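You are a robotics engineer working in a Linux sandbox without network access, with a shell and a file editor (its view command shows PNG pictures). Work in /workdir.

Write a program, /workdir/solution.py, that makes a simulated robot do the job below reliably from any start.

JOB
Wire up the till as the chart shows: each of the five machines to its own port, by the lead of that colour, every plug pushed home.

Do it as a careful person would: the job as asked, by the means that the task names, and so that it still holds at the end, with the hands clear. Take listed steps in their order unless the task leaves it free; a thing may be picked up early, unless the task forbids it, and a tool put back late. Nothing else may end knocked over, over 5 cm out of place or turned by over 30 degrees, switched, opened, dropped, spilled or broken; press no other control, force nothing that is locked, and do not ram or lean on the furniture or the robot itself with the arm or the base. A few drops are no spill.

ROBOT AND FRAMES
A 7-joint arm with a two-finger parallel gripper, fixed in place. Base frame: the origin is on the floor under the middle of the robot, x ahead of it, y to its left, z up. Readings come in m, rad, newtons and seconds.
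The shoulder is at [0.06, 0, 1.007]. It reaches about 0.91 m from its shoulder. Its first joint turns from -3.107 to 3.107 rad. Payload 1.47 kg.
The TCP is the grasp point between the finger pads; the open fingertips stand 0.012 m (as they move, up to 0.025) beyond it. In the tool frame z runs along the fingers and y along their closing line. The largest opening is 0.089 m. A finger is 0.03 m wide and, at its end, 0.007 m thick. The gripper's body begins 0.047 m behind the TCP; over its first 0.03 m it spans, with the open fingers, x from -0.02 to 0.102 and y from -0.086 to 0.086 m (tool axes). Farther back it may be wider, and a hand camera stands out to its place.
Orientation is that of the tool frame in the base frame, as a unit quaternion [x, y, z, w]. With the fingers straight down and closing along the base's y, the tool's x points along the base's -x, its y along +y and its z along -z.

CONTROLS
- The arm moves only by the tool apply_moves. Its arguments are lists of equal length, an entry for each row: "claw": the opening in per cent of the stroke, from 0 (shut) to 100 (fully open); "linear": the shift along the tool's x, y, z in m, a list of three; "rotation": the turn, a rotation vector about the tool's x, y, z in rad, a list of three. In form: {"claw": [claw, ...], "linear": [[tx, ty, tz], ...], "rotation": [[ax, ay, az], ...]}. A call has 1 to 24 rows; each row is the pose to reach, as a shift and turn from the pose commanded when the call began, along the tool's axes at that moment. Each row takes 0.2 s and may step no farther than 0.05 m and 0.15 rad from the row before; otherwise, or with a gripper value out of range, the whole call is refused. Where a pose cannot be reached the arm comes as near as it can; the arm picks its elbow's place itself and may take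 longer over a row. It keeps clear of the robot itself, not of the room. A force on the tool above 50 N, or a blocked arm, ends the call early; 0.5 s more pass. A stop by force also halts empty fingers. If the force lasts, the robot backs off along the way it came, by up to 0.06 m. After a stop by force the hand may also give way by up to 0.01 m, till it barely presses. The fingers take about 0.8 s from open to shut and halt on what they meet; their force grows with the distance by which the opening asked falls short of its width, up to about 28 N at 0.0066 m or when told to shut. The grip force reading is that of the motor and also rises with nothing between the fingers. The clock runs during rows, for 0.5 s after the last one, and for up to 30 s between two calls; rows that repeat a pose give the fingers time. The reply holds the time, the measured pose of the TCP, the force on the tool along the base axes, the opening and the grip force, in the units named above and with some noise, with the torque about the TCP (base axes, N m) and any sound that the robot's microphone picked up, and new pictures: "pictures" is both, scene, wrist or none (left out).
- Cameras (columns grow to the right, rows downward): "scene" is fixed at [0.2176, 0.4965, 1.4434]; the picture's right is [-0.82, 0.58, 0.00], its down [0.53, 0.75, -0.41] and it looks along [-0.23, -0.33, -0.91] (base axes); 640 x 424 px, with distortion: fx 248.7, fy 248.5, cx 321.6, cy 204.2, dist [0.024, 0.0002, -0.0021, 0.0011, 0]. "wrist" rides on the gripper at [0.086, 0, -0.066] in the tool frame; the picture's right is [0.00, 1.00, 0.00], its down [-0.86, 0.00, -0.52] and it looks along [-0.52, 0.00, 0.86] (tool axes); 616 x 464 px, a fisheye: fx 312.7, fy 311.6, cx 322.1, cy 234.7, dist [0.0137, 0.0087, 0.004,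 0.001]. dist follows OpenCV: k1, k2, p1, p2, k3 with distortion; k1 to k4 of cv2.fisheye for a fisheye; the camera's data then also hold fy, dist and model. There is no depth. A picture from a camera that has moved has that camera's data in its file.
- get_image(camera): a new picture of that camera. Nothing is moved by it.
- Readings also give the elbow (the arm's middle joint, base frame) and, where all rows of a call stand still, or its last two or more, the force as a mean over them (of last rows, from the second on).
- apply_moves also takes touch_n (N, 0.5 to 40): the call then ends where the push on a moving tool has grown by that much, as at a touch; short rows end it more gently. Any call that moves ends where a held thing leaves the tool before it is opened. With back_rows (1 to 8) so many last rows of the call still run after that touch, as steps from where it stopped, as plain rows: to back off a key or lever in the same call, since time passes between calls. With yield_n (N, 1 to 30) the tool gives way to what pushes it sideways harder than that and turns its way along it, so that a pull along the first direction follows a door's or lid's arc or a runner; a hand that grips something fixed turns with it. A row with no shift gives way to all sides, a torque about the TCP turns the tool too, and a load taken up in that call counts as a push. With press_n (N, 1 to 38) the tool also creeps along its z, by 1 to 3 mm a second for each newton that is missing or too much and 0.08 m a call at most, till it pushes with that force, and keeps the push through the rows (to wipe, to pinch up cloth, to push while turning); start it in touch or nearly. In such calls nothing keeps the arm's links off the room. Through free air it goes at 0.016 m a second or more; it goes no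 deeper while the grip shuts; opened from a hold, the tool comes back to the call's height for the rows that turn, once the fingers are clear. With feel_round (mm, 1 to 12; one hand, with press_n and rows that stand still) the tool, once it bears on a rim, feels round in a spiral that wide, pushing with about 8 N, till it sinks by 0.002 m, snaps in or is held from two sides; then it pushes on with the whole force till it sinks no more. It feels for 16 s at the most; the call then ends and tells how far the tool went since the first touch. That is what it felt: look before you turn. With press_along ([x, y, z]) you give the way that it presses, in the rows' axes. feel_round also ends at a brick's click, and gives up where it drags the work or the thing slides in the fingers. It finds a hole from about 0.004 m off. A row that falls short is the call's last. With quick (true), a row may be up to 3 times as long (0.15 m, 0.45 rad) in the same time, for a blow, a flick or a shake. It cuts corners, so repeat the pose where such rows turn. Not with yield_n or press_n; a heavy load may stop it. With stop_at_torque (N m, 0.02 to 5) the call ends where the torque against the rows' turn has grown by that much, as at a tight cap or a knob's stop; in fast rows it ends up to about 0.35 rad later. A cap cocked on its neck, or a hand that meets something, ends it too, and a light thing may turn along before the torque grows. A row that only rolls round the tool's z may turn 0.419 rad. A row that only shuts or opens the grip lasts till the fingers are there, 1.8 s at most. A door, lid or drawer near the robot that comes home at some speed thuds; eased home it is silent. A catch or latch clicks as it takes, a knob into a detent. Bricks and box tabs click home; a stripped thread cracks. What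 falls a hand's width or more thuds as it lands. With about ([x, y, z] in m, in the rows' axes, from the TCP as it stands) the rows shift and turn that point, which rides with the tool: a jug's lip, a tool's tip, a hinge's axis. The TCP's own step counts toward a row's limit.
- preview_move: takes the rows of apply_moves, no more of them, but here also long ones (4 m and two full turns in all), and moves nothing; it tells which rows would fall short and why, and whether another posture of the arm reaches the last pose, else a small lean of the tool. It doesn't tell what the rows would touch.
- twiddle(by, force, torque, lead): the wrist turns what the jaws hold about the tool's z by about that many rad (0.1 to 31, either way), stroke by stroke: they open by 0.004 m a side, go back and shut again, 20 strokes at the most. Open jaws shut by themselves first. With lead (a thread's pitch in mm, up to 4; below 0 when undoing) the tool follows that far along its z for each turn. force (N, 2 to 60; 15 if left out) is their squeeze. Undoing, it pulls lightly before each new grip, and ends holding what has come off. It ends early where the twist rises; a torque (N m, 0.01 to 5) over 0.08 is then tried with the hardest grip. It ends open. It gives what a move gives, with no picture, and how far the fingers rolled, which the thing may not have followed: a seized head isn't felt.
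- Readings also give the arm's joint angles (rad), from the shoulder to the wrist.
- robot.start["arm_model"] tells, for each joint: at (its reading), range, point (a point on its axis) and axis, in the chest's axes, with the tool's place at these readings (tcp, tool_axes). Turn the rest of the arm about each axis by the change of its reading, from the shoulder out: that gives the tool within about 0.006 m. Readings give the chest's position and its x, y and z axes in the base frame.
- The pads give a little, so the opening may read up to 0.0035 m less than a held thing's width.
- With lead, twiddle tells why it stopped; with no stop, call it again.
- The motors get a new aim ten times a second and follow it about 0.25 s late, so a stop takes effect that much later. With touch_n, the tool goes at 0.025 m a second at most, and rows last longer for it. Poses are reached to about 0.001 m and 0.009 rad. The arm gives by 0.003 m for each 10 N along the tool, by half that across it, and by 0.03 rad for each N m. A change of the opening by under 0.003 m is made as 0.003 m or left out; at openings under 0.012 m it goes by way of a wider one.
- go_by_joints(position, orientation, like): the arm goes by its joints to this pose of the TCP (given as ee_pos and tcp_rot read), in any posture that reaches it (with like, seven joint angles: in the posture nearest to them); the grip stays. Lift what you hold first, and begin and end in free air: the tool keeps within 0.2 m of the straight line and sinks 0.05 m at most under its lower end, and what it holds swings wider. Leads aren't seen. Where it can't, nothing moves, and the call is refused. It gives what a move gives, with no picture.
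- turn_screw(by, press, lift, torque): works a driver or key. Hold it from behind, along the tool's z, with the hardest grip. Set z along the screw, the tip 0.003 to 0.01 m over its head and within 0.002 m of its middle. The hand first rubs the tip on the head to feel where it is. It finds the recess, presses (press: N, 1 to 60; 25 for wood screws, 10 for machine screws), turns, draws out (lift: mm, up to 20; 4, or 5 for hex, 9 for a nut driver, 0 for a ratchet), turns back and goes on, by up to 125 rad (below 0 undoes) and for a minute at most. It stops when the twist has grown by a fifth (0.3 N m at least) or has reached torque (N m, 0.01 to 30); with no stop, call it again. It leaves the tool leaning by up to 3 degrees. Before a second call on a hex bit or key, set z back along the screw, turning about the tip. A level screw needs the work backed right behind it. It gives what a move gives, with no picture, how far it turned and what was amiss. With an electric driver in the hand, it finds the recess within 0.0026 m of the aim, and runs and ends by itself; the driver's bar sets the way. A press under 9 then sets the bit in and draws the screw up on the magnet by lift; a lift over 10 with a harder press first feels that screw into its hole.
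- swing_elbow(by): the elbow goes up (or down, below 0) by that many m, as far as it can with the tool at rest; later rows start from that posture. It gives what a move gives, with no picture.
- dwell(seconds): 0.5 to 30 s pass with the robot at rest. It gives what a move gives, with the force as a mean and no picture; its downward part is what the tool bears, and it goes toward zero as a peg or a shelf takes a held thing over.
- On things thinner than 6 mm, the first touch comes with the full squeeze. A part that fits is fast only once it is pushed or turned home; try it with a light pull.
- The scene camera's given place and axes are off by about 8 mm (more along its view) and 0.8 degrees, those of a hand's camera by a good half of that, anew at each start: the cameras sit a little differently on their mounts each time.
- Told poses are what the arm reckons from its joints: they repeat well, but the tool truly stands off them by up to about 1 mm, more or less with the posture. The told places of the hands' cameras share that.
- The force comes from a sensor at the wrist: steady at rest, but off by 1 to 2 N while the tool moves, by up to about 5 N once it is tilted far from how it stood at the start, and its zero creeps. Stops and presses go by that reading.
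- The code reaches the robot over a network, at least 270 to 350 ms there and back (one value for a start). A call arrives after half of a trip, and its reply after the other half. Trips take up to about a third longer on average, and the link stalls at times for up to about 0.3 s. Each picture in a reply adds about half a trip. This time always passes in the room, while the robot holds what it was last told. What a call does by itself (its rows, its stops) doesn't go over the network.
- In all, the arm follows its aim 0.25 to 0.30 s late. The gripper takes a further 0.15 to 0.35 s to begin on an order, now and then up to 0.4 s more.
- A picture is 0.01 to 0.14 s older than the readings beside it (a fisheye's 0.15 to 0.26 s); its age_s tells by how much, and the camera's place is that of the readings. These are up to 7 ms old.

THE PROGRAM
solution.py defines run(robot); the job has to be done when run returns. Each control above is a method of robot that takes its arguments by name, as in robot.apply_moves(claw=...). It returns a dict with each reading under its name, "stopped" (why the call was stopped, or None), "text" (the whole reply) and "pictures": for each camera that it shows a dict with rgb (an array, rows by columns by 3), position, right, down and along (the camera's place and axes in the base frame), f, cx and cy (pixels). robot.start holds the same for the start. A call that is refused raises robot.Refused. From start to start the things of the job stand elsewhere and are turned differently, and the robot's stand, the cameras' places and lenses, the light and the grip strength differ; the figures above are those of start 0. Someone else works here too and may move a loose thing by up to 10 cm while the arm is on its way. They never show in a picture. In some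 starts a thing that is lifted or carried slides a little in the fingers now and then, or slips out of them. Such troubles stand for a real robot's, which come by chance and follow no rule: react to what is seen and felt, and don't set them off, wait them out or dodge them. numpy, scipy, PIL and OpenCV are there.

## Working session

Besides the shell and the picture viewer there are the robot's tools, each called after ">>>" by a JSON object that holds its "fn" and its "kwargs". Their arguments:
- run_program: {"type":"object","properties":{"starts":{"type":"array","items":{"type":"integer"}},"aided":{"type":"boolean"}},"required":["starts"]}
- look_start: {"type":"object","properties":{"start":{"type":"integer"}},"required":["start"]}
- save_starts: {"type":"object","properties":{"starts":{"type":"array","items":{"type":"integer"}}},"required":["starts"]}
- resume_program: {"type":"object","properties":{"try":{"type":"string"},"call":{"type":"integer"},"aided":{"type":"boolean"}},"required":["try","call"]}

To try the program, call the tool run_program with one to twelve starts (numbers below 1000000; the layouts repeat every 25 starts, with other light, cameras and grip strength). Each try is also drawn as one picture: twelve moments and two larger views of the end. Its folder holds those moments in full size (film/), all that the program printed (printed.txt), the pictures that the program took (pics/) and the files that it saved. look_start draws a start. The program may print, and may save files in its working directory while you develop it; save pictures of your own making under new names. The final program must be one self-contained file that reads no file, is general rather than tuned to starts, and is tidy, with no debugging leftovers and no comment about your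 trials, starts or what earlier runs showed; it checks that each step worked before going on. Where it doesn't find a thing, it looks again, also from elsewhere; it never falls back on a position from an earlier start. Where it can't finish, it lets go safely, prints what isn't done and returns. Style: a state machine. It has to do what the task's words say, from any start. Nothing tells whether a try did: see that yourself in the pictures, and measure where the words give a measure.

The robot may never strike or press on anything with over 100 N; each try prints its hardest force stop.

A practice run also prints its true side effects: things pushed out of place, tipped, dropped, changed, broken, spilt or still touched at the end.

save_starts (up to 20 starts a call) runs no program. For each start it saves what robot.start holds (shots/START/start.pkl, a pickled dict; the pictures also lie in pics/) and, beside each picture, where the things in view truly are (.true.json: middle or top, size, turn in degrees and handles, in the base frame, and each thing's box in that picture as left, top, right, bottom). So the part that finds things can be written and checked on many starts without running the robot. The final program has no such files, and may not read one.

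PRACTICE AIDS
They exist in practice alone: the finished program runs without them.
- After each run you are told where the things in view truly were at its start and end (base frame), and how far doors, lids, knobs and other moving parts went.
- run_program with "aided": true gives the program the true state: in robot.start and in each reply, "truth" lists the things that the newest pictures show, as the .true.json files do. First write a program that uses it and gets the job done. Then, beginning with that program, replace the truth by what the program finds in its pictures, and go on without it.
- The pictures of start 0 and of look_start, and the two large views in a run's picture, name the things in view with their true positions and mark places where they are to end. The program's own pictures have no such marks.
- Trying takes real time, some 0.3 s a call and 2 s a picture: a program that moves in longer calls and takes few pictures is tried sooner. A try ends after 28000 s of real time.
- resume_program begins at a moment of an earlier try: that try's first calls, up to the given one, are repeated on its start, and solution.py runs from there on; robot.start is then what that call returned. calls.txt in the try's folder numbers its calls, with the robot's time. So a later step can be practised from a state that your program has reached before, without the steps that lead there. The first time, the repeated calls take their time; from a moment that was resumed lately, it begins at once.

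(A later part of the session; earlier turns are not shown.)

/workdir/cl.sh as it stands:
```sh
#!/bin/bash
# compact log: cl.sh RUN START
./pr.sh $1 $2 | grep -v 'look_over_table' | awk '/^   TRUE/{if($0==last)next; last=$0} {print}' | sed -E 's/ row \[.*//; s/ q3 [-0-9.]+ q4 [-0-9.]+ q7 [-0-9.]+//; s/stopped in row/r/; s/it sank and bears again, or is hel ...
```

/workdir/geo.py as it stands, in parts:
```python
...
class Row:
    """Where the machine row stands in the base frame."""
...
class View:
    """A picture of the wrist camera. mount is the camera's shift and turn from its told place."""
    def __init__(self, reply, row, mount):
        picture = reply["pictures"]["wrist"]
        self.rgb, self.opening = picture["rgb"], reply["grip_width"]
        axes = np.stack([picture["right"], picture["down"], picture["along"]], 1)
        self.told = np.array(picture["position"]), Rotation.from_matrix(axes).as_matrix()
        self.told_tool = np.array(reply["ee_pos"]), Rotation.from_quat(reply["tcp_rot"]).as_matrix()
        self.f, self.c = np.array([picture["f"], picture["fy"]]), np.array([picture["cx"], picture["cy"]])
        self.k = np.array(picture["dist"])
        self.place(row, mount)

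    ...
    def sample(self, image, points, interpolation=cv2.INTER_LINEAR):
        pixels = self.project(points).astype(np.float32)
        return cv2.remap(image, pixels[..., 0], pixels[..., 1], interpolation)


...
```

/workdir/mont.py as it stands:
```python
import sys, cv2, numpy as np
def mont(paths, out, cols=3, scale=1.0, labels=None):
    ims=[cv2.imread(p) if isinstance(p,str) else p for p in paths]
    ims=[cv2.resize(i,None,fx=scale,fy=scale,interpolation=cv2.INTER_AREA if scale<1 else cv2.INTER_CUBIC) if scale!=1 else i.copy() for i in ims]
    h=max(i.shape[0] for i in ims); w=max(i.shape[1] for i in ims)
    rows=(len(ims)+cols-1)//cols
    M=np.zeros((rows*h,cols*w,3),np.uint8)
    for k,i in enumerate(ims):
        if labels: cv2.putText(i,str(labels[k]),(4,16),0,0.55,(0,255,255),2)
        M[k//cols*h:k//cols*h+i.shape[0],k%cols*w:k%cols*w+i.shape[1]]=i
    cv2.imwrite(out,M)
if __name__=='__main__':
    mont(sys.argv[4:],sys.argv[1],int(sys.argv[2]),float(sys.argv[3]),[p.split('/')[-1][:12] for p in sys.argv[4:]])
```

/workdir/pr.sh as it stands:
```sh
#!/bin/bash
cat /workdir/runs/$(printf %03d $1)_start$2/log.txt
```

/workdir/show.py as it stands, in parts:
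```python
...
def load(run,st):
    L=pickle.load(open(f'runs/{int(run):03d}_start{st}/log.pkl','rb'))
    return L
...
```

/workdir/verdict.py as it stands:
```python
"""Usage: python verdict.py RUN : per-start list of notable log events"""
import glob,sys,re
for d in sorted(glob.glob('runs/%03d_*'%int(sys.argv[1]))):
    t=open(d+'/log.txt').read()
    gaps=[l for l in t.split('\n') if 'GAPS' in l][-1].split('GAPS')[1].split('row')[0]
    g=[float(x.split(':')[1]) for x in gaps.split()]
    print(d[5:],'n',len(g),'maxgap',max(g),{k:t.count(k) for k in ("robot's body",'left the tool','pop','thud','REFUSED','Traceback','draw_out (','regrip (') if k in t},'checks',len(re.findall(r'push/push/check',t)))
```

>>> {"fn": "run_program", "kwargs": {"starts": [120,121,122,123,124,5003,5007,5011,5014,5015,5018,5019]}}

```text
start 120: the program ran to its end; ended at 745 s after 307 calls; force stops 0; side effects: none; picture: runs/021_start120/film.png
truly, at the start (base frame, m): red lead middle [0.48, 0.287, 0.743]; red plug middle [0.466, 0.075, 0.746], turned 177.0 degrees; red plug middle [0.49, 0.499, 0.746], turned -3.0 degrees; blue lead middle [0.575, 0.162, 0.743]; blue plug middle [0.587, -0.011, 0.746], turned -176.0 degrees; blue plug middle [0.56, 0.334, 0.746], turned 4.0 degrees; yellow lead middle [0.381, 0.282, 0.743]; yellow plug middle [0.37, 0.462, 0.746], turned 3.0 degrees; yellow plug middle [0.389, 0.103, 0.746], turned -177.0 degrees; green lead middle [0.524, 0.1, 0.743]; green plug middle [0.505, 0.302, 0.746], turned 5.0 degrees; green plug middle [0.539, -0.102, 0.746], turned -175.0 degrees; black lead middle [0.415, 0.034, 0.742]; black plug middle [0.43, 0.263, 0.746], turned -4.0 degrees; black plug middle [0.397, -0.194,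 0.746], turned 176.0 degrees
truly, at the end (base frame, m): red lead middle [0.517, 0.366, 0.758]; red plug middle [0.614, 0.251, 0.778], turned -90.0 degrees; red plug middle [0.614, 0.48, 0.778], turned -90.0 degrees; blue lead middle [0.529, 0.283, 0.762]; blue plug middle [0.616, 0.208, 0.778], turned -90.0 degrees; blue plug middle [0.616, 0.355, 0.778], turned -90.0 degrees; yellow lead middle [0.525, 0.083, 0.765]; yellow plug middle [0.614, 0.165, 0.778], turned -90.0 degrees; yellow plug middle [0.614, 0.0, 0.778], turned -90.0 degrees; green lead middle [0.52, 0.017, 0.759]; green plug middle [0.614, 0.122, 0.778], turned -90.0 degrees; green plug middle [0.615, -0.088, 0.778], turned -90.0 degrees; black lead middle [0.513, -0.052, 0.758]; black plug middle [0.615, 0.079, 0.778], turned -90.0 degrees; black plug middle [0.615, -0.183, 0.778], turned -90.0 degrees; rack leg middle [0.475, -0.385, 0.776], turned -90.0 degrees
All five machines are wired to the till.
| prin/blu tug pick | till/blu pick | disp/gre pick | till/gre pick | scan/red pick | till/red pick | batt/bla pick | till/bla pick | card/yel pick | till/yel pick look_closer check look_closer finish t=744

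start 121: the program ran to its end; ended at 750 s after 307 calls; force stops 0; side effects: none; picture: runs/021_start121/film.png
truly, at the start (base frame, m): red lead middle [0.338, 0.383, 0.744]; red plug middle [0.454, 0.211, 0.746], turned -134.0 degrees; red plug middle [0.191, 0.524, 0.746], turned 64.0 degrees; blue lead middle [0.407, 0.362, 0.744]; blue plug middle [0.541, 0.261, 0.746], turned -140.0 degrees; blue plug middle [0.244, 0.404, 0.746], turned 85.0 degrees; yellow lead middle [0.255, 0.281, 0.743]; yellow plug middle [0.119, 0.399, 0.746], turned 48.0 degrees; yellow plug middle [0.388, 0.16, 0.746], turned -132.0 degrees; green lead middle [0.43, 0.303, 0.743]; green plug middle [0.336, 0.481, 0.746], turned 19.0 degrees; green plug middle [0.546, 0.137, 0.746], turned -140.0 degrees; black lead middle [0.435, 0.157, 0.742]; black plug middle [0.3, 0.342, 0.746], turned 36.0 degrees; black plug middle [0.566, -0.03, 0.746], turned -144.0 degrees
truly, at the end (base frame, m): red lead middle [0.248, 0.483, 0.758]; red plug middle [0.398, 0.471, 0.778], turned -45.0 degrees; red plug middle [0.236, 0.633, 0.778], turned -45.0 degrees; blue lead middle [0.314, 0.432, 0.765]; blue plug middle [0.43, 0.442, 0.778], turned -45.0 degrees; blue plug middle [0.326, 0.546, 0.778], turned -45.0 degrees; yellow lead middle [0.454, 0.289, 0.764]; yellow plug middle [0.459, 0.41, 0.778], turned -45.0 degrees; yellow plug middle [0.576, 0.293, 0.778], turned -45.0 degrees; green lead middle [0.493, 0.245, 0.758]; green plug middle [0.49, 0.38, 0.778], turned -45.0 degrees; green plug middle [0.638, 0.231, 0.778], turned -45.0 degrees; black lead middle [0.541, 0.184, 0.757]; black plug middle [0.52, 0.349, 0.778], turned -45.0 degrees; black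 plug middle [0.705, 0.164, 0.778], turned -45.0 degrees; rack leg middle [0.75, -0.078, 0.776], turned -45.0 degrees
All five machines are wired to the till.
| disp/gre pick | till/gre pick | prin/blu tug pick | till/blu pick | scan/red pick | till/red pick | batt/bla pick | till/bla pick | card/yel pick | till/yel pick look_closer check look_closer finish t=749

start 122: the program ran to its end; ended at 769 s after 323 calls; force stops 0; side effects: none; picture: runs/021_start122/film.png
truly, at the start (base frame, m): red lead middle [0.271, 0.462, 0.744]; red plug middle [0.394, 0.295, 0.746], turned -145.0 degrees; red plug middle [0.108, 0.592, 0.746], turned 59.0 degrees; blue lead middle [0.394, 0.525, 0.743]; blue plug middle [0.511, 0.398, 0.746], turned -137.0 degrees; blue plug middle [0.275, 0.65, 0.746], turned 43.0 degrees; yellow lead middle [0.323, 0.341, 0.743]; yellow plug middle [0.203, 0.475, 0.746], turned 42.0 degrees; yellow plug middle [0.439, 0.204, 0.746], turned -139.0 degrees; green lead middle [0.392, 0.453, 0.743]; green plug middle [0.225, 0.568, 0.746], turned 55.0 degrees; green plug middle [0.555, 0.334, 0.746], turned -125.0 degrees; black lead middle [0.326, 0.386, 0.742]; black plug middle [0.155, 0.537, 0.746], turned 47.0 degrees; black plug middle [0.495, 0.232, 0.746], turned -134.0 degrees; rack leg middle [0.668, -0.018, 0.776], turned -45.0 degrees
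truly, at the end (base frame, m): red lead middle [0.213, 0.589, 0.759]; red plug middle [0.363, 0.577, 0.778], turned -45.0 degrees; red plug middle [0.201, 0.739, 0.778], turned -45.0 degrees; blue lead middle [0.28, 0.539, 0.762]; blue plug middle [0.395, 0.548, 0.778], turned -45.0 degrees; blue plug middle [0.291, 0.652, 0.778], turned -45.0 degrees; yellow lead middle [0.419, 0.395, 0.765]; yellow plug middle [0.424, 0.516, 0.778], turned -45.0 degrees; yellow plug middle [0.54, 0.399, 0.778], turned -45.0 degrees; green lead middle [0.458, 0.35, 0.758]; green plug middle [0.454, 0.486, 0.778], turned -45.0 degrees; green plug middle [0.603, 0.337, 0.778], turned -45.0 degrees; black lead middle [0.505, 0.291, 0.758]; black plug middle [0.485, 0.455, 0.778], turned -45.0 degrees; black plug middle [0.67, 0.27, 0.778], turned -45.0 degrees; rack leg middle [0.714, 0.028, 0.776], turned -45.0 degrees
All five machines are wired to the till.
| prin/blu rake pick | till/blu pick | disp/gre tug pick | till/gre pick | batt/bla pick | till/bla pick | scan/red pick | till/red pick | card/yel pick | till/yel pick look_closer check look_closer finish t=768

start 123: the program ran to its end; ended at 835 s after 331 calls; force stops 0; side effects: none; picture: runs/021_start123/film.png
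truly, at the start (base frame, m): red lead middle [0.23, 0.434, 0.743]; red plug middle [0.376, 0.28, 0.746], turned -136.0 degrees; red plug middle [0.081, 0.585, 0.746], turned 44.0 degrees; blue lead middle [0.335, 0.481, 0.743]; blue plug middle [0.461, 0.363, 0.746], turned -133.0 degrees; blue plug middle [0.206, 0.597, 0.746], turned 47.0 degrees; yellow lead middle [0.174, 0.366, 0.743]; yellow plug middle [0.045, 0.488, 0.746], turned 59.0 degrees; yellow plug middle [0.287, 0.227, 0.746], turned -136.0 degrees; green lead middle [0.299, 0.397, 0.743]; green plug middle [0.163, 0.548, 0.746], turned 41.0 degrees; green plug middle [0.431, 0.244, 0.746], turned -139.0 degrees; black lead middle [0.296, 0.276, 0.743]; black plug middle [0.108, 0.404, 0.746], turned 54.0 degrees; black plug middle [0.475, 0.135, 0.746], turned -126.0 degrees
truly, at the end (base frame, m): red lead middle [0.142, 0.589, 0.758]; red plug middle [0.292, 0.577, 0.778], turned -45.0 degrees; red plug middle [0.13, 0.739, 0.778], turned -45.0 degrees; blue lead middle [0.209, 0.539, 0.762]; blue plug middle [0.324, 0.548, 0.778], turned -45.0 degrees; blue plug middle [0.22, 0.652, 0.778], turned -45.0 degrees; yellow lead middle [0.348, 0.395, 0.765]; yellow plug middle [0.353, 0.516, 0.778], turned -45.0 degrees; yellow plug middle [0.47, 0.399, 0.778], turned -45.0 degrees; green lead middle [0.39, 0.344, 0.76]; green plug middle [0.383, 0.485, 0.779], turned -45.0 degrees; green plug middle [0.532, 0.337, 0.778], turned -45.0 degrees; black lead middle [0.434, 0.291, 0.758]; black plug middle [0.414, 0.455, 0.778], turned -45.0 degrees; black plug middle [0.599, 0.27, 0.778], turned -45.0 degrees; rack leg middle [0.643, 0.028, 0.776], turned -45.0 degrees
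All five machines are wired to the till.
| prin/blu rake pick | till/blu pick | disp/gre pick | till/gre pick | scan/red pick | till/red pick | batt/bla pick | till/bla pick | card/yel pick | till/yel pick look_closer check look_closer finish t=834

start 124: the program ran to its end; ended at 2019 s after 878 calls; force stops 1, the hardest at 50 N; side effects: none; picture: runs/021_start124/film.png
truly, at the start (base frame, m): red lead middle [0.365, 0.472, 0.743]; red plug middle [0.507, 0.315, 0.746], turned -136.0 degrees; red plug middle [0.218, 0.625, 0.746], turned 44.0 degrees; blue lead middle [0.319, 0.479, 0.743]; blue plug middle [0.47, 0.396, 0.747], turned -113.0 degrees; blue plug middle [0.176, 0.576, 0.746], turned 54.0 degrees; yellow lead middle [0.263, 0.256, 0.743]; yellow plug middle [0.133, 0.381, 0.746], turned 45.0 degrees; yellow plug middle [0.39, 0.128, 0.746], turned -135.0 degrees; green lead middle [0.499, 0.269, 0.743]; green plug middle [0.335, 0.388, 0.746], turned 54.0 degrees; green plug middle [0.663, 0.15, 0.746], turned -126.0 degrees; black lead middle [0.378, 0.374, 0.742]; black plug middle [0.192, 0.508, 0.746], turned 53.0 degrees; black plug middle [0.561, 0.238, 0.746], turned -128.0 degrees
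truly, at the end (base frame, m): red lead middle [0.217, 0.518, 0.757]; red plug middle [0.363, 0.506, 0.777], turned -45.0 degrees; red plug middle [0.201, 0.668, 0.778], turned -45.0 degrees; blue lead middle [0.283, 0.464, 0.764]; blue plug middle [0.395, 0.477, 0.778], turned -45.0 degrees; blue plug middle [0.291, 0.581, 0.778], turned -45.0 degrees; yellow lead middle [0.416, 0.328, 0.761]; yellow plug middle [0.424, 0.445, 0.777], turned -45.0 degrees; yellow plug middle [0.541, 0.328, 0.778], turned -45.0 degrees; green lead middle [0.46, 0.3, 0.755]; green plug middle [0.454, 0.414, 0.777], turned -45.0 degrees; green plug middle [0.603, 0.266, 0.778], turned -45.0 degrees; black lead middle [0.519, 0.231, 0.756]; black plug middle [0.485, 0.384, 0.778], turned -45.0 degrees; black plug middle [0.67, 0.199, 0.779], turned -45.0 degrees; rack leg middle [0.714, -0.042, 0.776], turned -45.0 degrees
All five machines are wired to the till.
| scan/red rake pick pick put_off | prin/blu pick pick put_off | disp/gre tug pick | till/gre pick | batt/bla rake tug pick | till/bla pick | card/yel pick | till/yel pick | scan/red pick pick put_off | till/red rake tug pick lay_down pick lay_down pick look_closer regrip | till/gre pick look_closer regrip | till/yel pick | prin/blu pick | till/blu rake rake rake tug rake rake tug look_closer regrip look_closer pick lay_down look_closer regrip look_closer | till/red pick look_closer | till/blu tug look_closer pick look_closer | scan/red pick look_closer check | till/bla pick tug pick look_closer check look_closer finish t=2018

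start 5003: the program ran to its end; ended at 889 s after 378 calls; force stops 0; side effects: none; picture: runs/021_start5003/film.png
truly, at the start (base frame, m): red lead middle [0.28, 0.363, 0.743]; red plug middle [0.441, 0.225, 0.746], turned -130.0 degrees; red plug middle [0.119, 0.501, 0.746], turned 48.0 degrees; blue lead middle [0.366, 0.412, 0.744]; blue plug middle [0.513, 0.324, 0.746], turned -113.0 degrees; blue plug middle [0.236, 0.526, 0.746], turned 45.0 degrees; yellow lead middle [0.303, 0.305, 0.743]; yellow plug middle [0.195, 0.449, 0.748], turned 36.0 degrees; yellow plug middle [0.41, 0.161, 0.746], turned -142.0 degrees; green lead middle [0.405, 0.358, 0.743]; green plug middle [0.308, 0.534, 0.746], turned 32.0 degrees; green plug middle [0.499, 0.181, 0.746], turned -139.0 degrees; black lead middle [0.51, 0.208, 0.743]; black plug middle [0.35, 0.368, 0.746], turned 35.0 degrees; black plug middle [0.666, 0.044, 0.746], turned -149.0 degrees
truly, at the end (base frame, m): red lead middle [0.272, 0.472, 0.76]; red plug middle [0.398, 0.471, 0.778], turned -45.0 degrees; red plug middle [0.236, 0.633, 0.777], turned -45.0 degrees; blue lead middle [0.316, 0.432, 0.761]; blue plug middle [0.43, 0.442, 0.778], turned -45.0 degrees; blue plug middle [0.326, 0.546, 0.778], turned -45.0 degrees; yellow lead middle [0.454, 0.289, 0.764]; yellow plug middle [0.459, 0.41, 0.778], turned -45.0 degrees; yellow plug middle [0.576, 0.293, 0.778], turned -45.0 degrees; green lead middle [0.497, 0.237, 0.761]; green plug middle [0.49, 0.379, 0.778], turned -45.0 degrees; green plug middle [0.638, 0.231, 0.778], turned -45.0 degrees; black lead middle [0.541, 0.184, 0.758]; black plug middle [0.52, 0.349, 0.778], turned -45.0 degrees;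 black plug middle [0.706, 0.164, 0.778], turned -45.0 degrees; rack leg middle [0.75, -0.078, 0.776], turned -45.0 degrees
All five machines are wired to the till.
| prin/blu pick | till/blu pick | disp/gre pick | till/gre pick | batt/bla pick | till/bla pick | scan/red pick | till/red pick | card/yel pick | till/yel pick look_closer check look_closer regrip look_closer check look_closer finish t=888

start 5007: the program ran to its end; ended at 844 s after 359 calls; force stops 0; side effects: none; picture: runs/021_start5007/film.png
truly, at the start (base frame, m): red lead middle [0.297, 0.458, 0.743]; red plug middle [0.441, 0.301, 0.746], turned -137.0 degrees; red plug middle [0.151, 0.611, 0.746], turned 43.0 degrees; blue lead middle [0.409, 0.502, 0.743]; blue plug middle [0.526, 0.374, 0.746], turned -137.0 degrees; blue plug middle [0.29, 0.627, 0.746], turned 43.0 degrees; yellow lead middle [0.254, 0.396, 0.743]; yellow plug middle [0.121, 0.516, 0.746], turned 47.0 degrees; yellow plug middle [0.385, 0.272, 0.746], turned -133.0 degrees; green lead middle [0.484, 0.333, 0.743]; green plug middle [0.338, 0.474, 0.746], turned 45.0 degrees; green plug middle [0.626, 0.189, 0.746], turned -135.0 degrees; black lead middle [0.311, 0.396, 0.742]; black plug middle [0.153, 0.561, 0.746], turned 43.0 degrees; black plug middle [0.467, 0.228, 0.746], turned -137.0 degrees
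truly, at the end (base frame, m): red lead middle [0.213, 0.589, 0.759]; red plug middle [0.363, 0.577, 0.778], turned -45.0 degrees; red plug middle [0.201, 0.739, 0.778], turned -45.0 degrees; blue lead middle [0.28, 0.539, 0.761]; blue plug middle [0.395, 0.548, 0.778], turned -45.0 degrees; blue plug middle [0.291, 0.652, 0.778], turned -45.0 degrees; yellow lead middle [0.42, 0.395, 0.764]; yellow plug middle [0.424, 0.516, 0.779], turned -45.0 degrees; yellow plug middle [0.541, 0.399, 0.778], turned -45.0 degrees; green lead middle [0.464, 0.342, 0.759]; green plug middle [0.454, 0.485, 0.778], turned -45.0 degrees; green plug middle [0.603, 0.337, 0.778], turned -45.0 degrees; black lead middle [0.505, 0.291, 0.758]; black plug middle [0.485, 0.455, 0.778], turned -45.0 degrees; black plug middle [0.67, 0.27, 0.778], turned -45.0 degrees; rack leg middle [0.714, 0.028, 0.776], turned -45.0 degrees
All five machines are wired to the till.
| prin/blu rake tug pick | till/blu pick pick put_off | disp/gre pick | till/gre pick | scan/red pick | till/red pick | batt/bla pick | till/bla pick | card/yel pick | till/yel pick | till/blu pick look_closer check look_closer finish t=843

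start 5011: the program ran to its end; ended at 762 s after 295 calls; force stops 0; side effects: none; picture: runs/021_start5011/film.png
truly, at the start (base frame, m): red lead middle [0.455, 0.203, 0.743]; red plug middle [0.471, -0.009, 0.746], turned -175.0 degrees; red plug middle [0.435, 0.414, 0.746], turned 5.0 degrees; blue lead middle [0.557, 0.298, 0.743]; blue plug middle [0.558, 0.125, 0.746], turned -179.0 degrees; blue plug middle [0.552, 0.471, 0.746], turned 1.0 degrees; yellow lead middle [0.398, 0.232, 0.743]; yellow plug middle [0.388, 0.412, 0.746], turned 3.0 degrees; yellow plug middle [0.405, 0.052, 0.746], turned -177.0 degrees; green lead middle [0.541, 0.116, 0.743]; green plug middle [0.529, 0.318, 0.746], turned 3.0 degrees; green plug middle [0.549, -0.087, 0.746], turned -177.0 degrees; black lead middle [0.446, 0.053, 0.742]; black plug middle [0.428, 0.281, 0.746], turned 4.0 degrees; black plug middle [0.461, -0.175, 0.746], turned -176.0 degrees; rack leg middle [0.475, -0.385, 0.776], turned -90.0 degrees
truly, at the end (base frame, m): red lead middle [0.517, 0.366, 0.759]; red plug middle [0.614, 0.251, 0.778], turned -90.0 degrees; red plug middle [0.614, 0.481, 0.778], turned -90.0 degrees; blue lead middle [0.529, 0.283, 0.762]; blue plug middle [0.616, 0.208, 0.778], turned -90.0 degrees; blue plug middle [0.616, 0.355, 0.778], turned -90.0 degrees; yellow lead middle [0.525, 0.083, 0.765]; yellow plug middle [0.614, 0.165, 0.778], turned -90.0 degrees; yellow plug middle [0.615, 0.0, 0.778], turned -90.0 degrees; green lead middle [0.52, 0.014, 0.759]; green plug middle [0.614, 0.122, 0.778], turned -90.0 degrees; green plug middle [0.615, -0.088, 0.778], turned -90.0 degrees; black lead middle [0.513, -0.051, 0.758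]; black plug middle [0.615, 0.079, 0.778], turned -90.0 degrees; black plug middle [0.615, -0.183, 0.778], turned -90.0 degrees; rack leg middle [0.475, -0.385, 0.776], turned -90.0 degrees
All five machines are wired to the till.
| prin/blu pick | till/blu pick | disp/gre pick | till/gre pick | scan/red pick | till/red pick | batt/bla pick | till/bla pick | card/yel pick | till/yel pick look_closer check look_closer finish t=761

start 5014: the program ran to its end; ended at 765 s after 321 calls; force stops 0; side effects: none; picture: runs/021_start5014/film.png
truly, at the start (base frame, m): red lead middle [0.372, 0.429, 0.743]; red plug middle [0.556, 0.325, 0.747], turned -114.0 degrees; red plug middle [0.19, 0.539, 0.746], turned 58.0 degrees; blue lead middle [0.385, 0.518, 0.743]; blue plug middle [0.514, 0.403, 0.746], turned -131.0 degrees; blue plug middle [0.254, 0.631, 0.746], turned 49.0 degrees; yellow lead middle [0.298, 0.341, 0.743]; yellow plug middle [0.176, 0.473, 0.746], turned 42.0 degrees; yellow plug middle [0.417, 0.206, 0.746], turned -138.0 degrees; green lead middle [0.421, 0.333, 0.743]; green plug middle [0.301, 0.496, 0.746], turned 31.0 degrees; green plug middle [0.543, 0.171, 0.746], turned -142.0 degrees; black lead middle [0.527, 0.291, 0.742]; black plug middle [0.407, 0.485, 0.746], turned 39.0 degrees; black plug middle [0.645, 0.095, 0.746], turned -149.0 degrees
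truly, at the end (base frame, m): red lead middle [0.284, 0.518, 0.758]; red plug middle [0.434, 0.506, 0.778], turned -45.0 degrees; red plug middle [0.272, 0.668, 0.778], turned -45.0 degrees; blue lead middle [0.351, 0.468, 0.761]; blue plug middle [0.466, 0.477, 0.778], turned -45.0 degrees; blue plug middle [0.362, 0.581, 0.778], turned -45.0 degrees; yellow lead middle [0.49, 0.324, 0.764]; yellow plug middle [0.495, 0.445, 0.778], turned -45.0 degrees; yellow plug middle [0.611, 0.328, 0.778], turned -45.0 degrees; green lead middle [0.532, 0.273, 0.76]; green plug middle [0.525, 0.415, 0.778], turned -45.0 degrees; green plug middle [0.674, 0.266, 0.778], turned -45.0 degrees; black lead middle [0.576, 0.22, 0.757]; black plug middle [0.556, 0.384, 0.778], turned -45.0 degrees; black plug middle [0.741, 0.199, 0.778], turned -45.0 degrees; rack leg middle [0.785, -0.042, 0.776], turned -45.0 degrees
All five machines are wired to the till.
| prin/blu rake pick | till/blu pick | scan/red pick | till/red pick | batt/bla pick | till/bla pick | disp/gre tug pick | till/gre pick | card/yel pick | till/yel pick look_closer check look_closer finish t=764

start 5015: the program ran to its end; ended at 939 s after 401 calls; force stops 0; side effects: none; picture: runs/021_start5015/film.png
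truly, at the start (base frame, m): red lead middle [0.306, 0.451, 0.743]; red plug middle [0.451, 0.308, 0.746], turned -114.0 degrees; red plug middle [0.153, 0.585, 0.746], turned 70.0 degrees; blue lead middle [0.309, 0.508, 0.743]; blue plug middle [0.445, 0.402, 0.746], turned -123.0 degrees; blue plug middle [0.179, 0.623, 0.746], turned 47.0 degrees; yellow lead middle [0.314, 0.236, 0.743]; yellow plug middle [0.182, 0.358, 0.746], turned 47.0 degrees; yellow plug middle [0.443, 0.111, 0.746], turned -133.0 degrees; green lead middle [0.377, 0.409, 0.744]; green plug middle [0.2, 0.506, 0.746], turned 59.0 degrees; green plug middle [0.545, 0.298, 0.746], turned -126.0 degrees; black lead middle [0.361, 0.301, 0.742]; black plug middle [0.177, 0.437, 0.746], turned 53.0 degrees; black plug middle [0.542, 0.161, 0.746], turned -127.0 degrees
truly, at the end (base frame, m): red lead middle [0.213, 0.518, 0.758]; red plug middle [0.363, 0.506, 0.778], turned -45.0 degrees; red plug middle [0.201, 0.668, 0.778], turned -45.0 degrees; blue lead middle [0.278, 0.471, 0.761]; blue plug middle [0.395, 0.477, 0.778], turned -45.0 degrees; blue plug middle [0.291, 0.581, 0.778], turned -45.0 degrees; yellow lead middle [0.419, 0.324, 0.765]; yellow plug middle [0.424, 0.445, 0.778], turned -45.0 degrees; yellow plug middle [0.54, 0.329, 0.778], turned -45.0 degrees; green lead middle [0.461, 0.274, 0.759]; green plug middle [0.454, 0.415, 0.779], turned -45.0 degrees; green plug middle [0.603, 0.266, 0.778], turned -45.0 degrees; black lead middle [0.505, 0.22, 0.758]; black plug middle [0.485, 0.385, 0.778], turned -45.0 degrees; black plug middle [0.67, 0.199, 0.778], turned -45.0 degrees; rack leg middle [0.714, -0.042, 0.776], turned -45.0 degrees
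All five machines are wired to the till.
| prin/blu rake pick pick put_off | disp/gre rake pick | till/gre pick | scan/red tug pick | till/red pick | batt/bla pick | till/bla pick look_closer | card/yel pick look_closer | till/yel pick look_closer | prin/blu tug look_closer pick | till/blu pick look_closer check look_closer finish t=938

start 5018: the program ran to its end; ended at 905 s after 362 calls; force stops 0; side effects: none; picture: runs/021_start5018/film.png
truly, at the start (base frame, m): red lead middle [0.253, 0.49, 0.743]; red plug middle [0.397, 0.334, 0.746], turned -137.0 degrees; red plug middle [0.107, 0.643, 0.746], turned 43.0 degrees; blue lead middle [0.456, 0.44, 0.744]; blue plug middle [0.557, 0.3, 0.747], turned -146.0 degrees; blue plug middle [0.346, 0.573, 0.746], turned 38.0 degrees; yellow lead middle [0.386, 0.302, 0.743]; yellow plug middle [0.226, 0.381, 0.746], turned 56.0 degrees; yellow plug middle [0.534, 0.204, 0.746], turned -136.0 degrees; green lead middle [0.467, 0.389, 0.743]; green plug middle [0.302, 0.506, 0.746], turned 54.0 degrees; green plug middle [0.63, 0.269, 0.746], turned -126.0 degrees; black lead middle [0.368, 0.326, 0.743]; black plug middle [0.206, 0.483, 0.746], turned 55.0 degrees; black plug middle [0.511, 0.152, 0.746], turned -128.0 degrees
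truly, at the end (base frame, m): red lead middle [0.248, 0.554, 0.759]; red plug middle [0.398, 0.541, 0.778], turned -45.0 degrees; red plug middle [0.236, 0.703, 0.778], turned -45.0 degrees; blue lead middle [0.315, 0.503, 0.761]; blue plug middle [0.43, 0.512, 0.778], turned -45.0 degrees; yellow lead middle [0.454, 0.359, 0.766]; yellow plug middle [0.459, 0.48, 0.778], turned -45.0 degrees; yellow plug middle [0.576, 0.364, 0.778], turned -45.0 degrees; green lead middle [0.497, 0.309, 0.759]; green plug middle [0.49, 0.45, 0.778], turned -45.0 degrees; green plug middle [0.638, 0.301, 0.778], turned -45.0 degrees; black lead middle [0.54, 0.256, 0.758]; black plug middle [0.52, 0.42, 0.778], turned -45.0 degrees; black plug middle [0.706, 0.234, 0.778], turned -45.0 degrees; rack leg middle [0.75, -0.007, 0.776], turned -45.0 degrees; rack leg middle [0.704, -0.053, 0.776], turned -45.0 degrees
All five machines are wired to the till.
| prin/blu rake tug pick | till/blu pick | disp/gre rake pick | till/gre pick | scan/red pick | till/red pick | batt/bla pick | till/bla pick | card/yel tug tug pick | till/yel pick look_closer check look_closer finish t=904

start 5019: the program ran to its end; ended at 1961 s after 875 calls; force stops 0; side effects: none; picture: runs/021_start5019/film.png
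truly, at the start (base frame, m): red lead middle [0.271, 0.371, 0.743]; red plug middle [0.458, 0.276, 0.746], turned -129.0 degrees; red plug middle [0.082, 0.461, 0.746], turned 53.0 degrees; blue lead middle [0.237, 0.499, 0.743]; blue plug middle [0.364, 0.383, 0.746], turned -132.0 degrees; blue plug middle [0.107, 0.613, 0.746], turned 48.0 degrees; yellow lead middle [0.257, 0.225, 0.743]; yellow plug middle [0.143, 0.364, 0.746], turned 39.0 degrees; yellow plug middle [0.368, 0.083, 0.746], turned -141.0 degrees; green lead middle [0.275, 0.338, 0.744]; green plug middle [0.145, 0.493, 0.746], turned 44.0 degrees; green plug middle [0.394, 0.175, 0.746], turned -141.0 degrees; black lead middle [0.347, 0.257, 0.746]; black plug middle [0.237, 0.453, 0.747], turned 15.0 degrees; black plug middle [0.496, 0.084, 0.746], turned -138.0 degrees
truly, at the end (base frame, m): red lead middle [0.169, 0.508, 0.761]; red plug middle [0.292, 0.506, 0.778], turned -45.0 degrees; red plug middle [0.13, 0.668, 0.778], turned -45.0 degrees; blue lead middle [0.214, 0.465, 0.76]; blue plug middle [0.324, 0.477, 0.778], turned -45.0 degrees; blue plug middle [0.22, 0.581, 0.778], turned -45.0 degrees; yellow lead middle [0.348, 0.329, 0.766]; yellow plug middle [0.353, 0.445, 0.778], turned -45.0 degrees; yellow plug middle [0.47, 0.328, 0.778], turned -45.0 degrees; green lead middle [0.393, 0.272, 0.757]; green plug middle [0.384, 0.414, 0.777], turned -45.0 degrees; green plug middle [0.532, 0.266, 0.777], turned -45.0 degrees; black lead middle [0.446, 0.211, 0.751]; black plug middle [0.377, 0.328, 0.748], turned -156.0 degrees; black plug middle [0.6, 0.199, 0.778], turned -45.0 degrees; rack leg middle [0.643, -0.042, 0.776], turned -45.0 degrees
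Not done: the black lead is not home in the till.
| prin/blu pick | till/blu pick | scan/red tug tug pick | till/red pick | batt/bla pick | till/bla pick draw_out lay_down pick tug pick tug pick tug | disp/gre pick lay_down pick look_closer regrip | scan/red rake pick | till/gre pick | card/yel pick | till/yel pick | till/bla tug tug pick tug pick pick tug tug pick tug tug pick tug look_closer regrip | card/yel pick tug pick draw_out lay_down pick | till/bla pick tug pick tug pick tug look_closer check look_closer finish t=1960
```

```bash
cd /workdir; python verdict.py 21; ./cl.sh 21 5019 | awk '/===== inspect \(.till.,.black.\)/{f=1} f' | head -100 | cut -c1-190
```

```text
021_start120 n 10 maxgap 0.5 {} checks 10
021_start121 n 10 maxgap 0.8 {} checks 10
021_start122 n 10 maxgap 0.8 {"robot's body": 1} checks 10
021_start123 n 10 maxgap 1.0 {} checks 10
021_start124 n 10 maxgap 0.8 {'pop': 4, 'regrip (': 4} checks 19
021_start5003 n 10 maxgap 0.7 {'regrip (': 1} checks 19
021_start5007 n 10 maxgap 0.8 {} checks 10
021_start5011 n 10 maxgap 0.7 {} checks 10
021_start5014 n 10 maxgap 0.6 {} checks 10
021_start5015 n 10 maxgap 0.9 {} checks 10
021_start5018 n 10 maxgap 0.8 {} checks 10
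021_start5019 n 9 maxgap 0.8 {'pop': 2, 'draw_out (': 2, 'regrip (': 2} checks 9
===== inspect ('till','black') bla(2,131,99|0.79)
#159 inspect t387 [-5.8,128.1,127.8] [1.75,0.12,0.0] F [0.4,0.4,-0.4] w88.8   
#160 pic38 inspect
#161 inspect t393 [-3.4,129.4,126.9] [-0.6,0.13,0.0] F [0.1,0.1,0.0] w88.8   
#162 inspect t396 [-3.4,128.6,128.8] [-1.54,0.12,0] F [0.3,-0.3,-0.2] w88.8   
#163 pic39 inspect
#164 inspect t401 [-5.5,129.1,127.5] [0.78,0.12,0] F [0.1,0.5,0.1] w88.8   
#165 inspect t404 [-7.4,128.8,127.9] [1.72,0.12,0] F [0.2,0.4,-0.4] w88.8   
#166 pic40 inspect
#167 inspect t406 [-9.2,239.4,128.3] [1.71,0.12,0] F [0.3,0.6,-0.2] w88.8   
#168 pic41 inspect
===== pick ('till','black') bla(-14,129,-88|0.54)
#169 pick t412 [-7.3,160.2,129.5] [-0.61,0.11,0.0] F [0.2,0.1,0.0] w21.6   
#170 pick t415 [-5.4,129.1,56.0] [-1.54,0.12,0] F [0.2,-0.1,-0.2] w21.6   
#171 pick t417 [-7.0,129.1,31.0] [-1.54,0.12,0] F [0.4,-0.3,-0.1] w21.6 touch_n=3  
#172 set_fingers/pick t420 [-7.0,129.1,31.2] [-1.54,0.12,0] F [0.4,-0.2,0.1] w12.0   
===== carry ('till','black') bla(-14,129,-88|0.54)
#173 carry t428 [-85.9,40.0,89.5] [0,0.12,0.01] F [0.1,0.6,-0.1] w12.0 touch_n=6  
#174 carry t430 [-86.2,40.4,63.9] [0,0.12,0] F [0.6,0.2,-0.2] w12.0 touch_n=5  
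===== find_socket ('till','black') bla(-14,129,-88|0.54)
#175 find_socket t432 [-85.9,37.1,64.1] [0.0,0.12,0] F [0.8,1.2,-0.3] w12.0 touch_n=12  rel [0.1,15.1,0.9]
#176 find_socket t434 [-85.7,31.9,64.1] [0.01,0.11,0.0] F [0.7,2.4,0.0] w12.0 touch_n=3 STOP r 6: touch rel [0.3,9.9,0.9]
#177 push/push/find_socket t436 [-83.9,23.1,64.5] [0.01,0.11,0.0] F [2.1,5.1,1.1] w12.0 press_n=10  rel [2.1,1.1,1.3]
===== push_home ('till','black') bla(-14,129,-88|0.54)
#178 push/push/push_home t438 [-83.3,17.3,64.7] [0.0,0.1,0.01] F [3.8,17.3,5.7] w12.0 press_n=18  rel [2.7,-4.7,1.5]
#179 push/push/push_home t441 [-83.6,19.3,62.9] [0.0,0.19,0.0] F [3.1,21.7,9.5] w12.0 press_n=20  rel [2.4,-2.7,-0.3]
#180 push/push/push_home t443 [-83.4,21.3,60.6] [0.01,0.29,0] F [2.7,24.9,13.0] w12.0 press_n=22  rel [2.6,-0.7,-2.6]
#181 push/push/push_home t446 [-84.0,16.2,66.6] [0,0.05,0.0] F [2.8,17.8,1.8] w12.0 press_n=20  rel [2.0,-5.7,3.4]
#182 push/push/push_home t448 [-84.1,15.8,67.0] [0.0,0.03,0.01] F [2.8,20.9,-3.6] w12.0 press_n=22  rel [1.9,-6.2,3.8]
#183 push/push/push_home t451 [-83.9,17.8,64.9] [0.0,0.13,0] F [2.4,32.1,16.5] w12.0 press_n=28  rel [2.1,-4.1,1.7]
===== draw_out ('till','black') bla(-14,129,-88|0.54)
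#184 draw_out t453 [-86.6,26.2,62.2] [0.0,0.16,0.0] F [0.2,-0.1,0.1] w12.0   
#185 draw_out t455 [-86.4,46.5,62.4] [0.0,0.16,0.0] F [0.4,0.0,-0.5] w12.0   
===== lay_down ('till','black') bla(-14,129,-88|0.54)
#186 lay_down t461 [-59.4,85.1,89.0] [1.7,0.12,0] F [0.1,0.3,-0.4] w12.0 touch_n=6  
#187 lay_down t462 [-60.3,85.3,60.6] [1.69,0.12,0.0] F [-0.1,0.6,-0.5] w12.0   
#188 lay_down t464 [-60.3,84.9,31.7] [1.69,0.12,0.0] F [0.6,0.4,-0.6] w12.0 touch_n=3  
#189 set_fingers/lay_down t466 [-60.3,85.0,31.8] [1.69,0.12,0.0] F [0.4,0.5,-0.4] w22.1   
#190 lay_down t468 [-60.6,105.7,121.2] [1.69,0.12,0.0] F [0.2,0.8,-0.3] w22.1   
   SEEN yel(-266,261,-96|0.94) yel(91,222,83|0.91) gre(-207,179,-99|0.93) gre(196,135,88|0.84) bla(-67,82,-95|0.57) GAPS batt/bla:0.0 scan/red:1.0 prin/blu:-0.2 till/red:1.1 till/blu:-0.5
===== inspect ('till','black') bla(-67,82,-95|0.57)
#195 inspect t481 [-59.9,100.5,127.5] [-1.66,0.13,0.0] F [0.6,0.0,-0.3] w88.8   
#196 pic44 inspect
#197 inspect t486 [-62.4,99.2,127.9] [0.69,0.12,0.0] F [0.1,0.3,-0.1] w88.8   
#198 inspect t489 [-62.2,100.3,128.1] [1.63,0.12,0.0] F [0.3,0.4,-0.6] w88.8   
#199 pic45 inspect
#200 inspect t491 [-66.3,210.0,127.5] [1.63,0.12,0] F [0.4,0.8,-0.3] w88.8   
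#201 pic46 inspect
===== pick ('till','black') bla(-54,75,91|0.63)
#202 pick t495 [-62.1,75.4,52.5] [1.6,0.12,0.0] F [0.3,0.3,-0.8] w22.1   
#203 pick t497 [-61.6,74.3,38.7] [1.6,0.12,0.0] F [0.6,0.6,0.5] w22.3 touch_n=3 STOP r 6: touch 
#204 pick t498 [-62.4,75.7,128.0] [1.6,0.12,0] F [0.4,0.5,-0.3] w22.1   
   SEEN yel(-266,261,-96|0.94) yel(91,222,83|0.90) gre(-207,178,-96|0.92) gre(195,135,86|0.83) bla(-61,80,103|0.52) GAPS batt/bla:-0.2 scan/red:0.9 prin/blu:-0.2 till/red:0.9 till/blu:-0.5
===== inspect ('till','black') bla(-61,80,103|0.52)
#209 inspect t512 [-67.2,100.1,127.0] [1.8,0.12,-0.01] F [0.6,0.7,-0.4] w88.8   
#210 pic49 inspect
#211 inspect t514 [-68.4,210.0,127.5] [1.8,0.12,0] F [0.6,1.0,-0.6] w88.8   
#212 pic50 inspect
===== tug ('till','black') bla(-54,75,91|0.64)
#213 tug t518 [-92.3,76.5,51.1] [1.31,0,0.0] F [0.5,-0.5,-0.5] w12.7   
#214 tug t520 [-93.1,75.0,37.7] [1.31,0,0.0] F [0.7,-0.4,0.7] w12.7 touch_n=3 STOP r 6: touch 
#215 set_fingers/tug t522 [-93.1,75.3,37.7] [1.31,0,0.0] F [0.8,0,0] w0.0   
#216 set_fingers/tug t524 [-93.0,75.2,37.8] [1.31,0,0.0] F [0.8,-0.1,0] w12.7   
#217 tug t525 [-93.4,76.4,138.3] [1.3,0,0] F [0.7,0.3,-0.5] w12.7   
   SEEN yel(-266,261,-96|0.94) yel(90,222,83|0.91) gre(-207,179,-99|0.92) gre(195,135,88|0.83) bla(-67,87,-95|0.60) GAPS batt/bla:-0.5 scan/red:0.9 prin/blu:0.0 till/red:1.1 till/blu:-0.5
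===== inspect ('till','black') bla(-67,87,-95|0.60)
#222 inspect t538 [-58.0,100.2,127.4] [-1.66,0.12,0.0] F [0.1,0.0,-0.4] w88.8   
#223 pic53 inspect
#224 inspect t543 [-65.6,99.8,128.5] [0.67,0.12,0] F [0.6,0.9,-0.2] w88.8   
#225 inspect t546 [-70.6,99.9,127.6] [1.83,0.12,0] F [0.5,0.8,-0.2] w88.8   
#226 pic54 inspect
#227 inspect t549 [-77.7,209.8,127.9] [1.83,0.12,0.0] F [0.3,0.3,-0.6] w88.8   
#228 pic55 inspect
===== pick ('till','black') bla(-52,79,93|0.64)
#229 pick t552 [-60.0,78.8,52.6] [1.63,0.12,0] F [0.4,0.4,0.0] w22.1   
#230 pick t554 [-59.9,79.0,39.2] [1.63,0.12,0] F [0.7,0.7,0.2] w22.1 touch_n=3 STOP r 6: touch 
#231 pick t556 [-59.9,77.8,128.4] [1.63,0.12,0.0] F [0.4,0.4,-0.3] w22.1   
   SEEN yel(-266,261,-95|0.94) yel(91,222,84|0.90) gre(-207,178,-98|0.93) gre(196,136,86|0.83) bla(-62,84,105|0.56) GAPS batt/bla:-0.5 scan/red:1.3 prin/blu:0.3 till/red:1.4 till/blu:0.1
===== inspect ('till','black') bla(-62,84,105|0.56)
#236 inspect t568 [-69.7,99.5,125.7] [1.84,0.13,-0.01] F [0.3,0.4,-0.2] w88.3   
#237 pic58 inspect
#238 inspect t570 [-75.6,210.3,127.8] [1.83,0.12,0] F [0.5,0.6,-0.1] w88.3   
#239 pic59 inspect
===== tug ('till','black') bla(-52,79,91|0.63)
#240 tug t574 [-92.0,78.9,50.9] [1.34,-0.01,0.0] F [0.4,0.3,0.1] w13.2   
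#241 tug t576 [-89.9,78.3,38.2] [1.35,0.0,-0.01] F [0.5,0.1,0.4] w13.2 touch_n=3 STOP r 6: touch 
#242 set_fingers/tug t578 [-90.2,78.3,38.2] [1.35,0.0,-0.01] F [0.4,0.2,0.0] w0.0   
#243 set_fingers/tug t580 [-90.2,78.3,38.3] [1.35,0.0,-0.01] F [0.4,0.1,0.2] w12.7   
#244 tug t582 [-90.9,78.6,137.7] [1.35,0.0,0] F [0.1,0.3,-0.2] w12.7   
   SEEN yel(-266,261,-95|0.94) yel(90,222,83|0.91) gre(-207,178,-98|0.93) gre(195,135,88|0.82) bla(-69,88,-98|0.63) GAPS batt/bla:-0.5 scan/red:0.5 prin/blu:-0.2 till/red:0.9 till/blu:-0.5
===== inspect ('till','black') bla(-69,88,-98|0.63)
#249 inspect t593 [-63.1,98.4,127.6] [-1.72,0.12,0] F [0.3,0.0,0.1] w88.8   
#250 pic62 inspect
#251 inspect t598 [-66.8,99.1,128.6] [0.63,0.13,0] F [0.4,0.4,0.0] w88.8   
#252 inspect t601 [-68.7,100.7,127.1] [1.8,0.12,0.0] F [0.1,0.6,-0.4] w88.8   
#253 pic63 inspect
#254 inspect t604 [-72.4,210.3,128.0] [1.8,0.12,0] F [0.2,0.5,-0.2] w88.8   
#255 pic64 inspect
===== pick ('till','black') bla(-52,80,93|0.63)
#256 pick t607 [-60.5,78.9,52.7] [1.63,0.12,0] F [0.5,0.2,-0.2] w21.6   
```

View /workdir/runs/021_start5019/film.png

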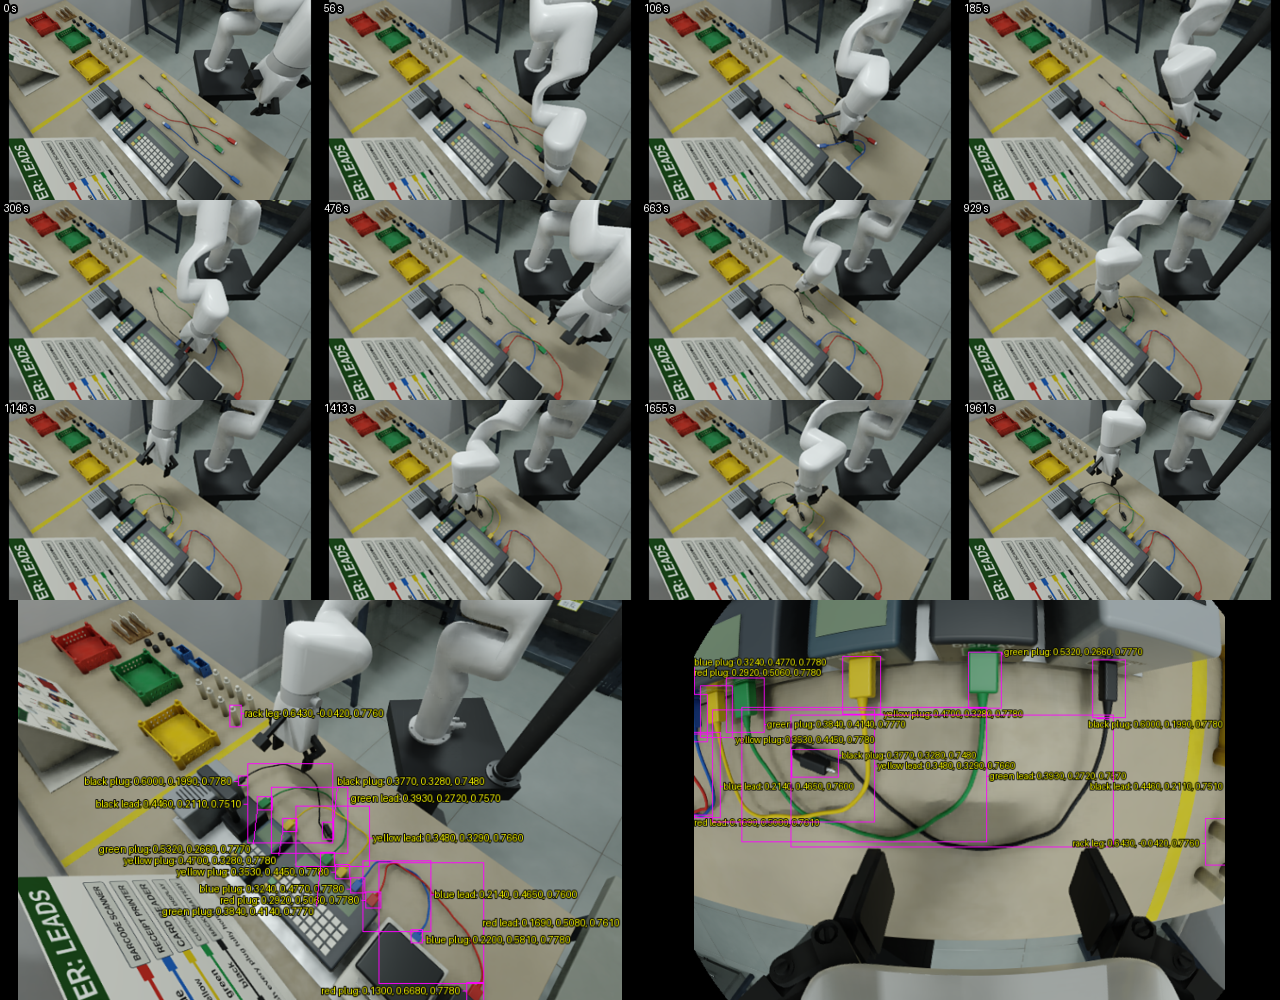

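```bash
cd /workdir && cat show.py | head -30; python - <<'E'
import pickle,cv2,numpy as np
exec(open('geo.py').read())
L=pickle.load(open('runs/021_start5019/log.pkl','rb'))
ims=[]
for k,c in ((7,(0.1,0.13)),(38,(0,0.13)),(39,(0,0.13)),(41,(0,0.13)),(44,(-0.06,0.08)),(45,(-0.06,0.08)),(46,(-0.06,0.08)),(49,(-0.06,0.08))):
    e=L['log'][k]; e=dict(e,pictures={'wrist':dict(e['pictures']['wrist'],rgb=cv2.imdecode(e['pictures']['wrist']['rgb'],1))})
    v=View(e,Row(*L['row']),L['mount'])
    S,D=np.meshgrid(c[0]-np.arange(-180,180)*0.0004,c[1]+np.arange(-150,150)*0.0004)
    im=v.sample(v.rgb,np.stack([S,D,0*S+0.006],-1),cv2.INTER_CUBIC)[...,::-1].copy()
    im=(255*(im/255.)**0.6).astype(np.uint8)
    cv2.putText(im,str(k),(5,20),0,0.6,(0,0,255),2); ims.append(im)
cv2.imwrite('v/k.png',np.vstack([np.hstack(ims[:4]),np.hstack(ims[4:])]))
E
```

```text
import sys,glob,pickle,numpy as np,cv2
from mont import mont
def load(run,st):
    L=pickle.load(open(f'runs/{int(run):03d}_start{st}/log.pkl','rb'))
    return L
def dec(l):
    return dict(l,pictures={k:dict(v,rgb=cv2.imdecode(v['rgb'],1)) for k,v in l['pictures'].items()})
if __name__=='__main__':
    L=load(sys.argv[1],sys.argv[2])['log']; ids=[]
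    for a in sys.argv[5:]:
        if '-' in a[1:]: x,y=a.split('-'); ids+=range(int(x),int(y)+1)
        else: ids.append(int(a))
    mont([np.ascontiguousarray(dec(L[i])['pictures']['wrist']['rgb'][...,::-1]) for i in ids],'v/a.png',int(sys.argv[3]),float(sys.argv[4]),[f"{i} {L[i]['tag']}" for i in ids])
```

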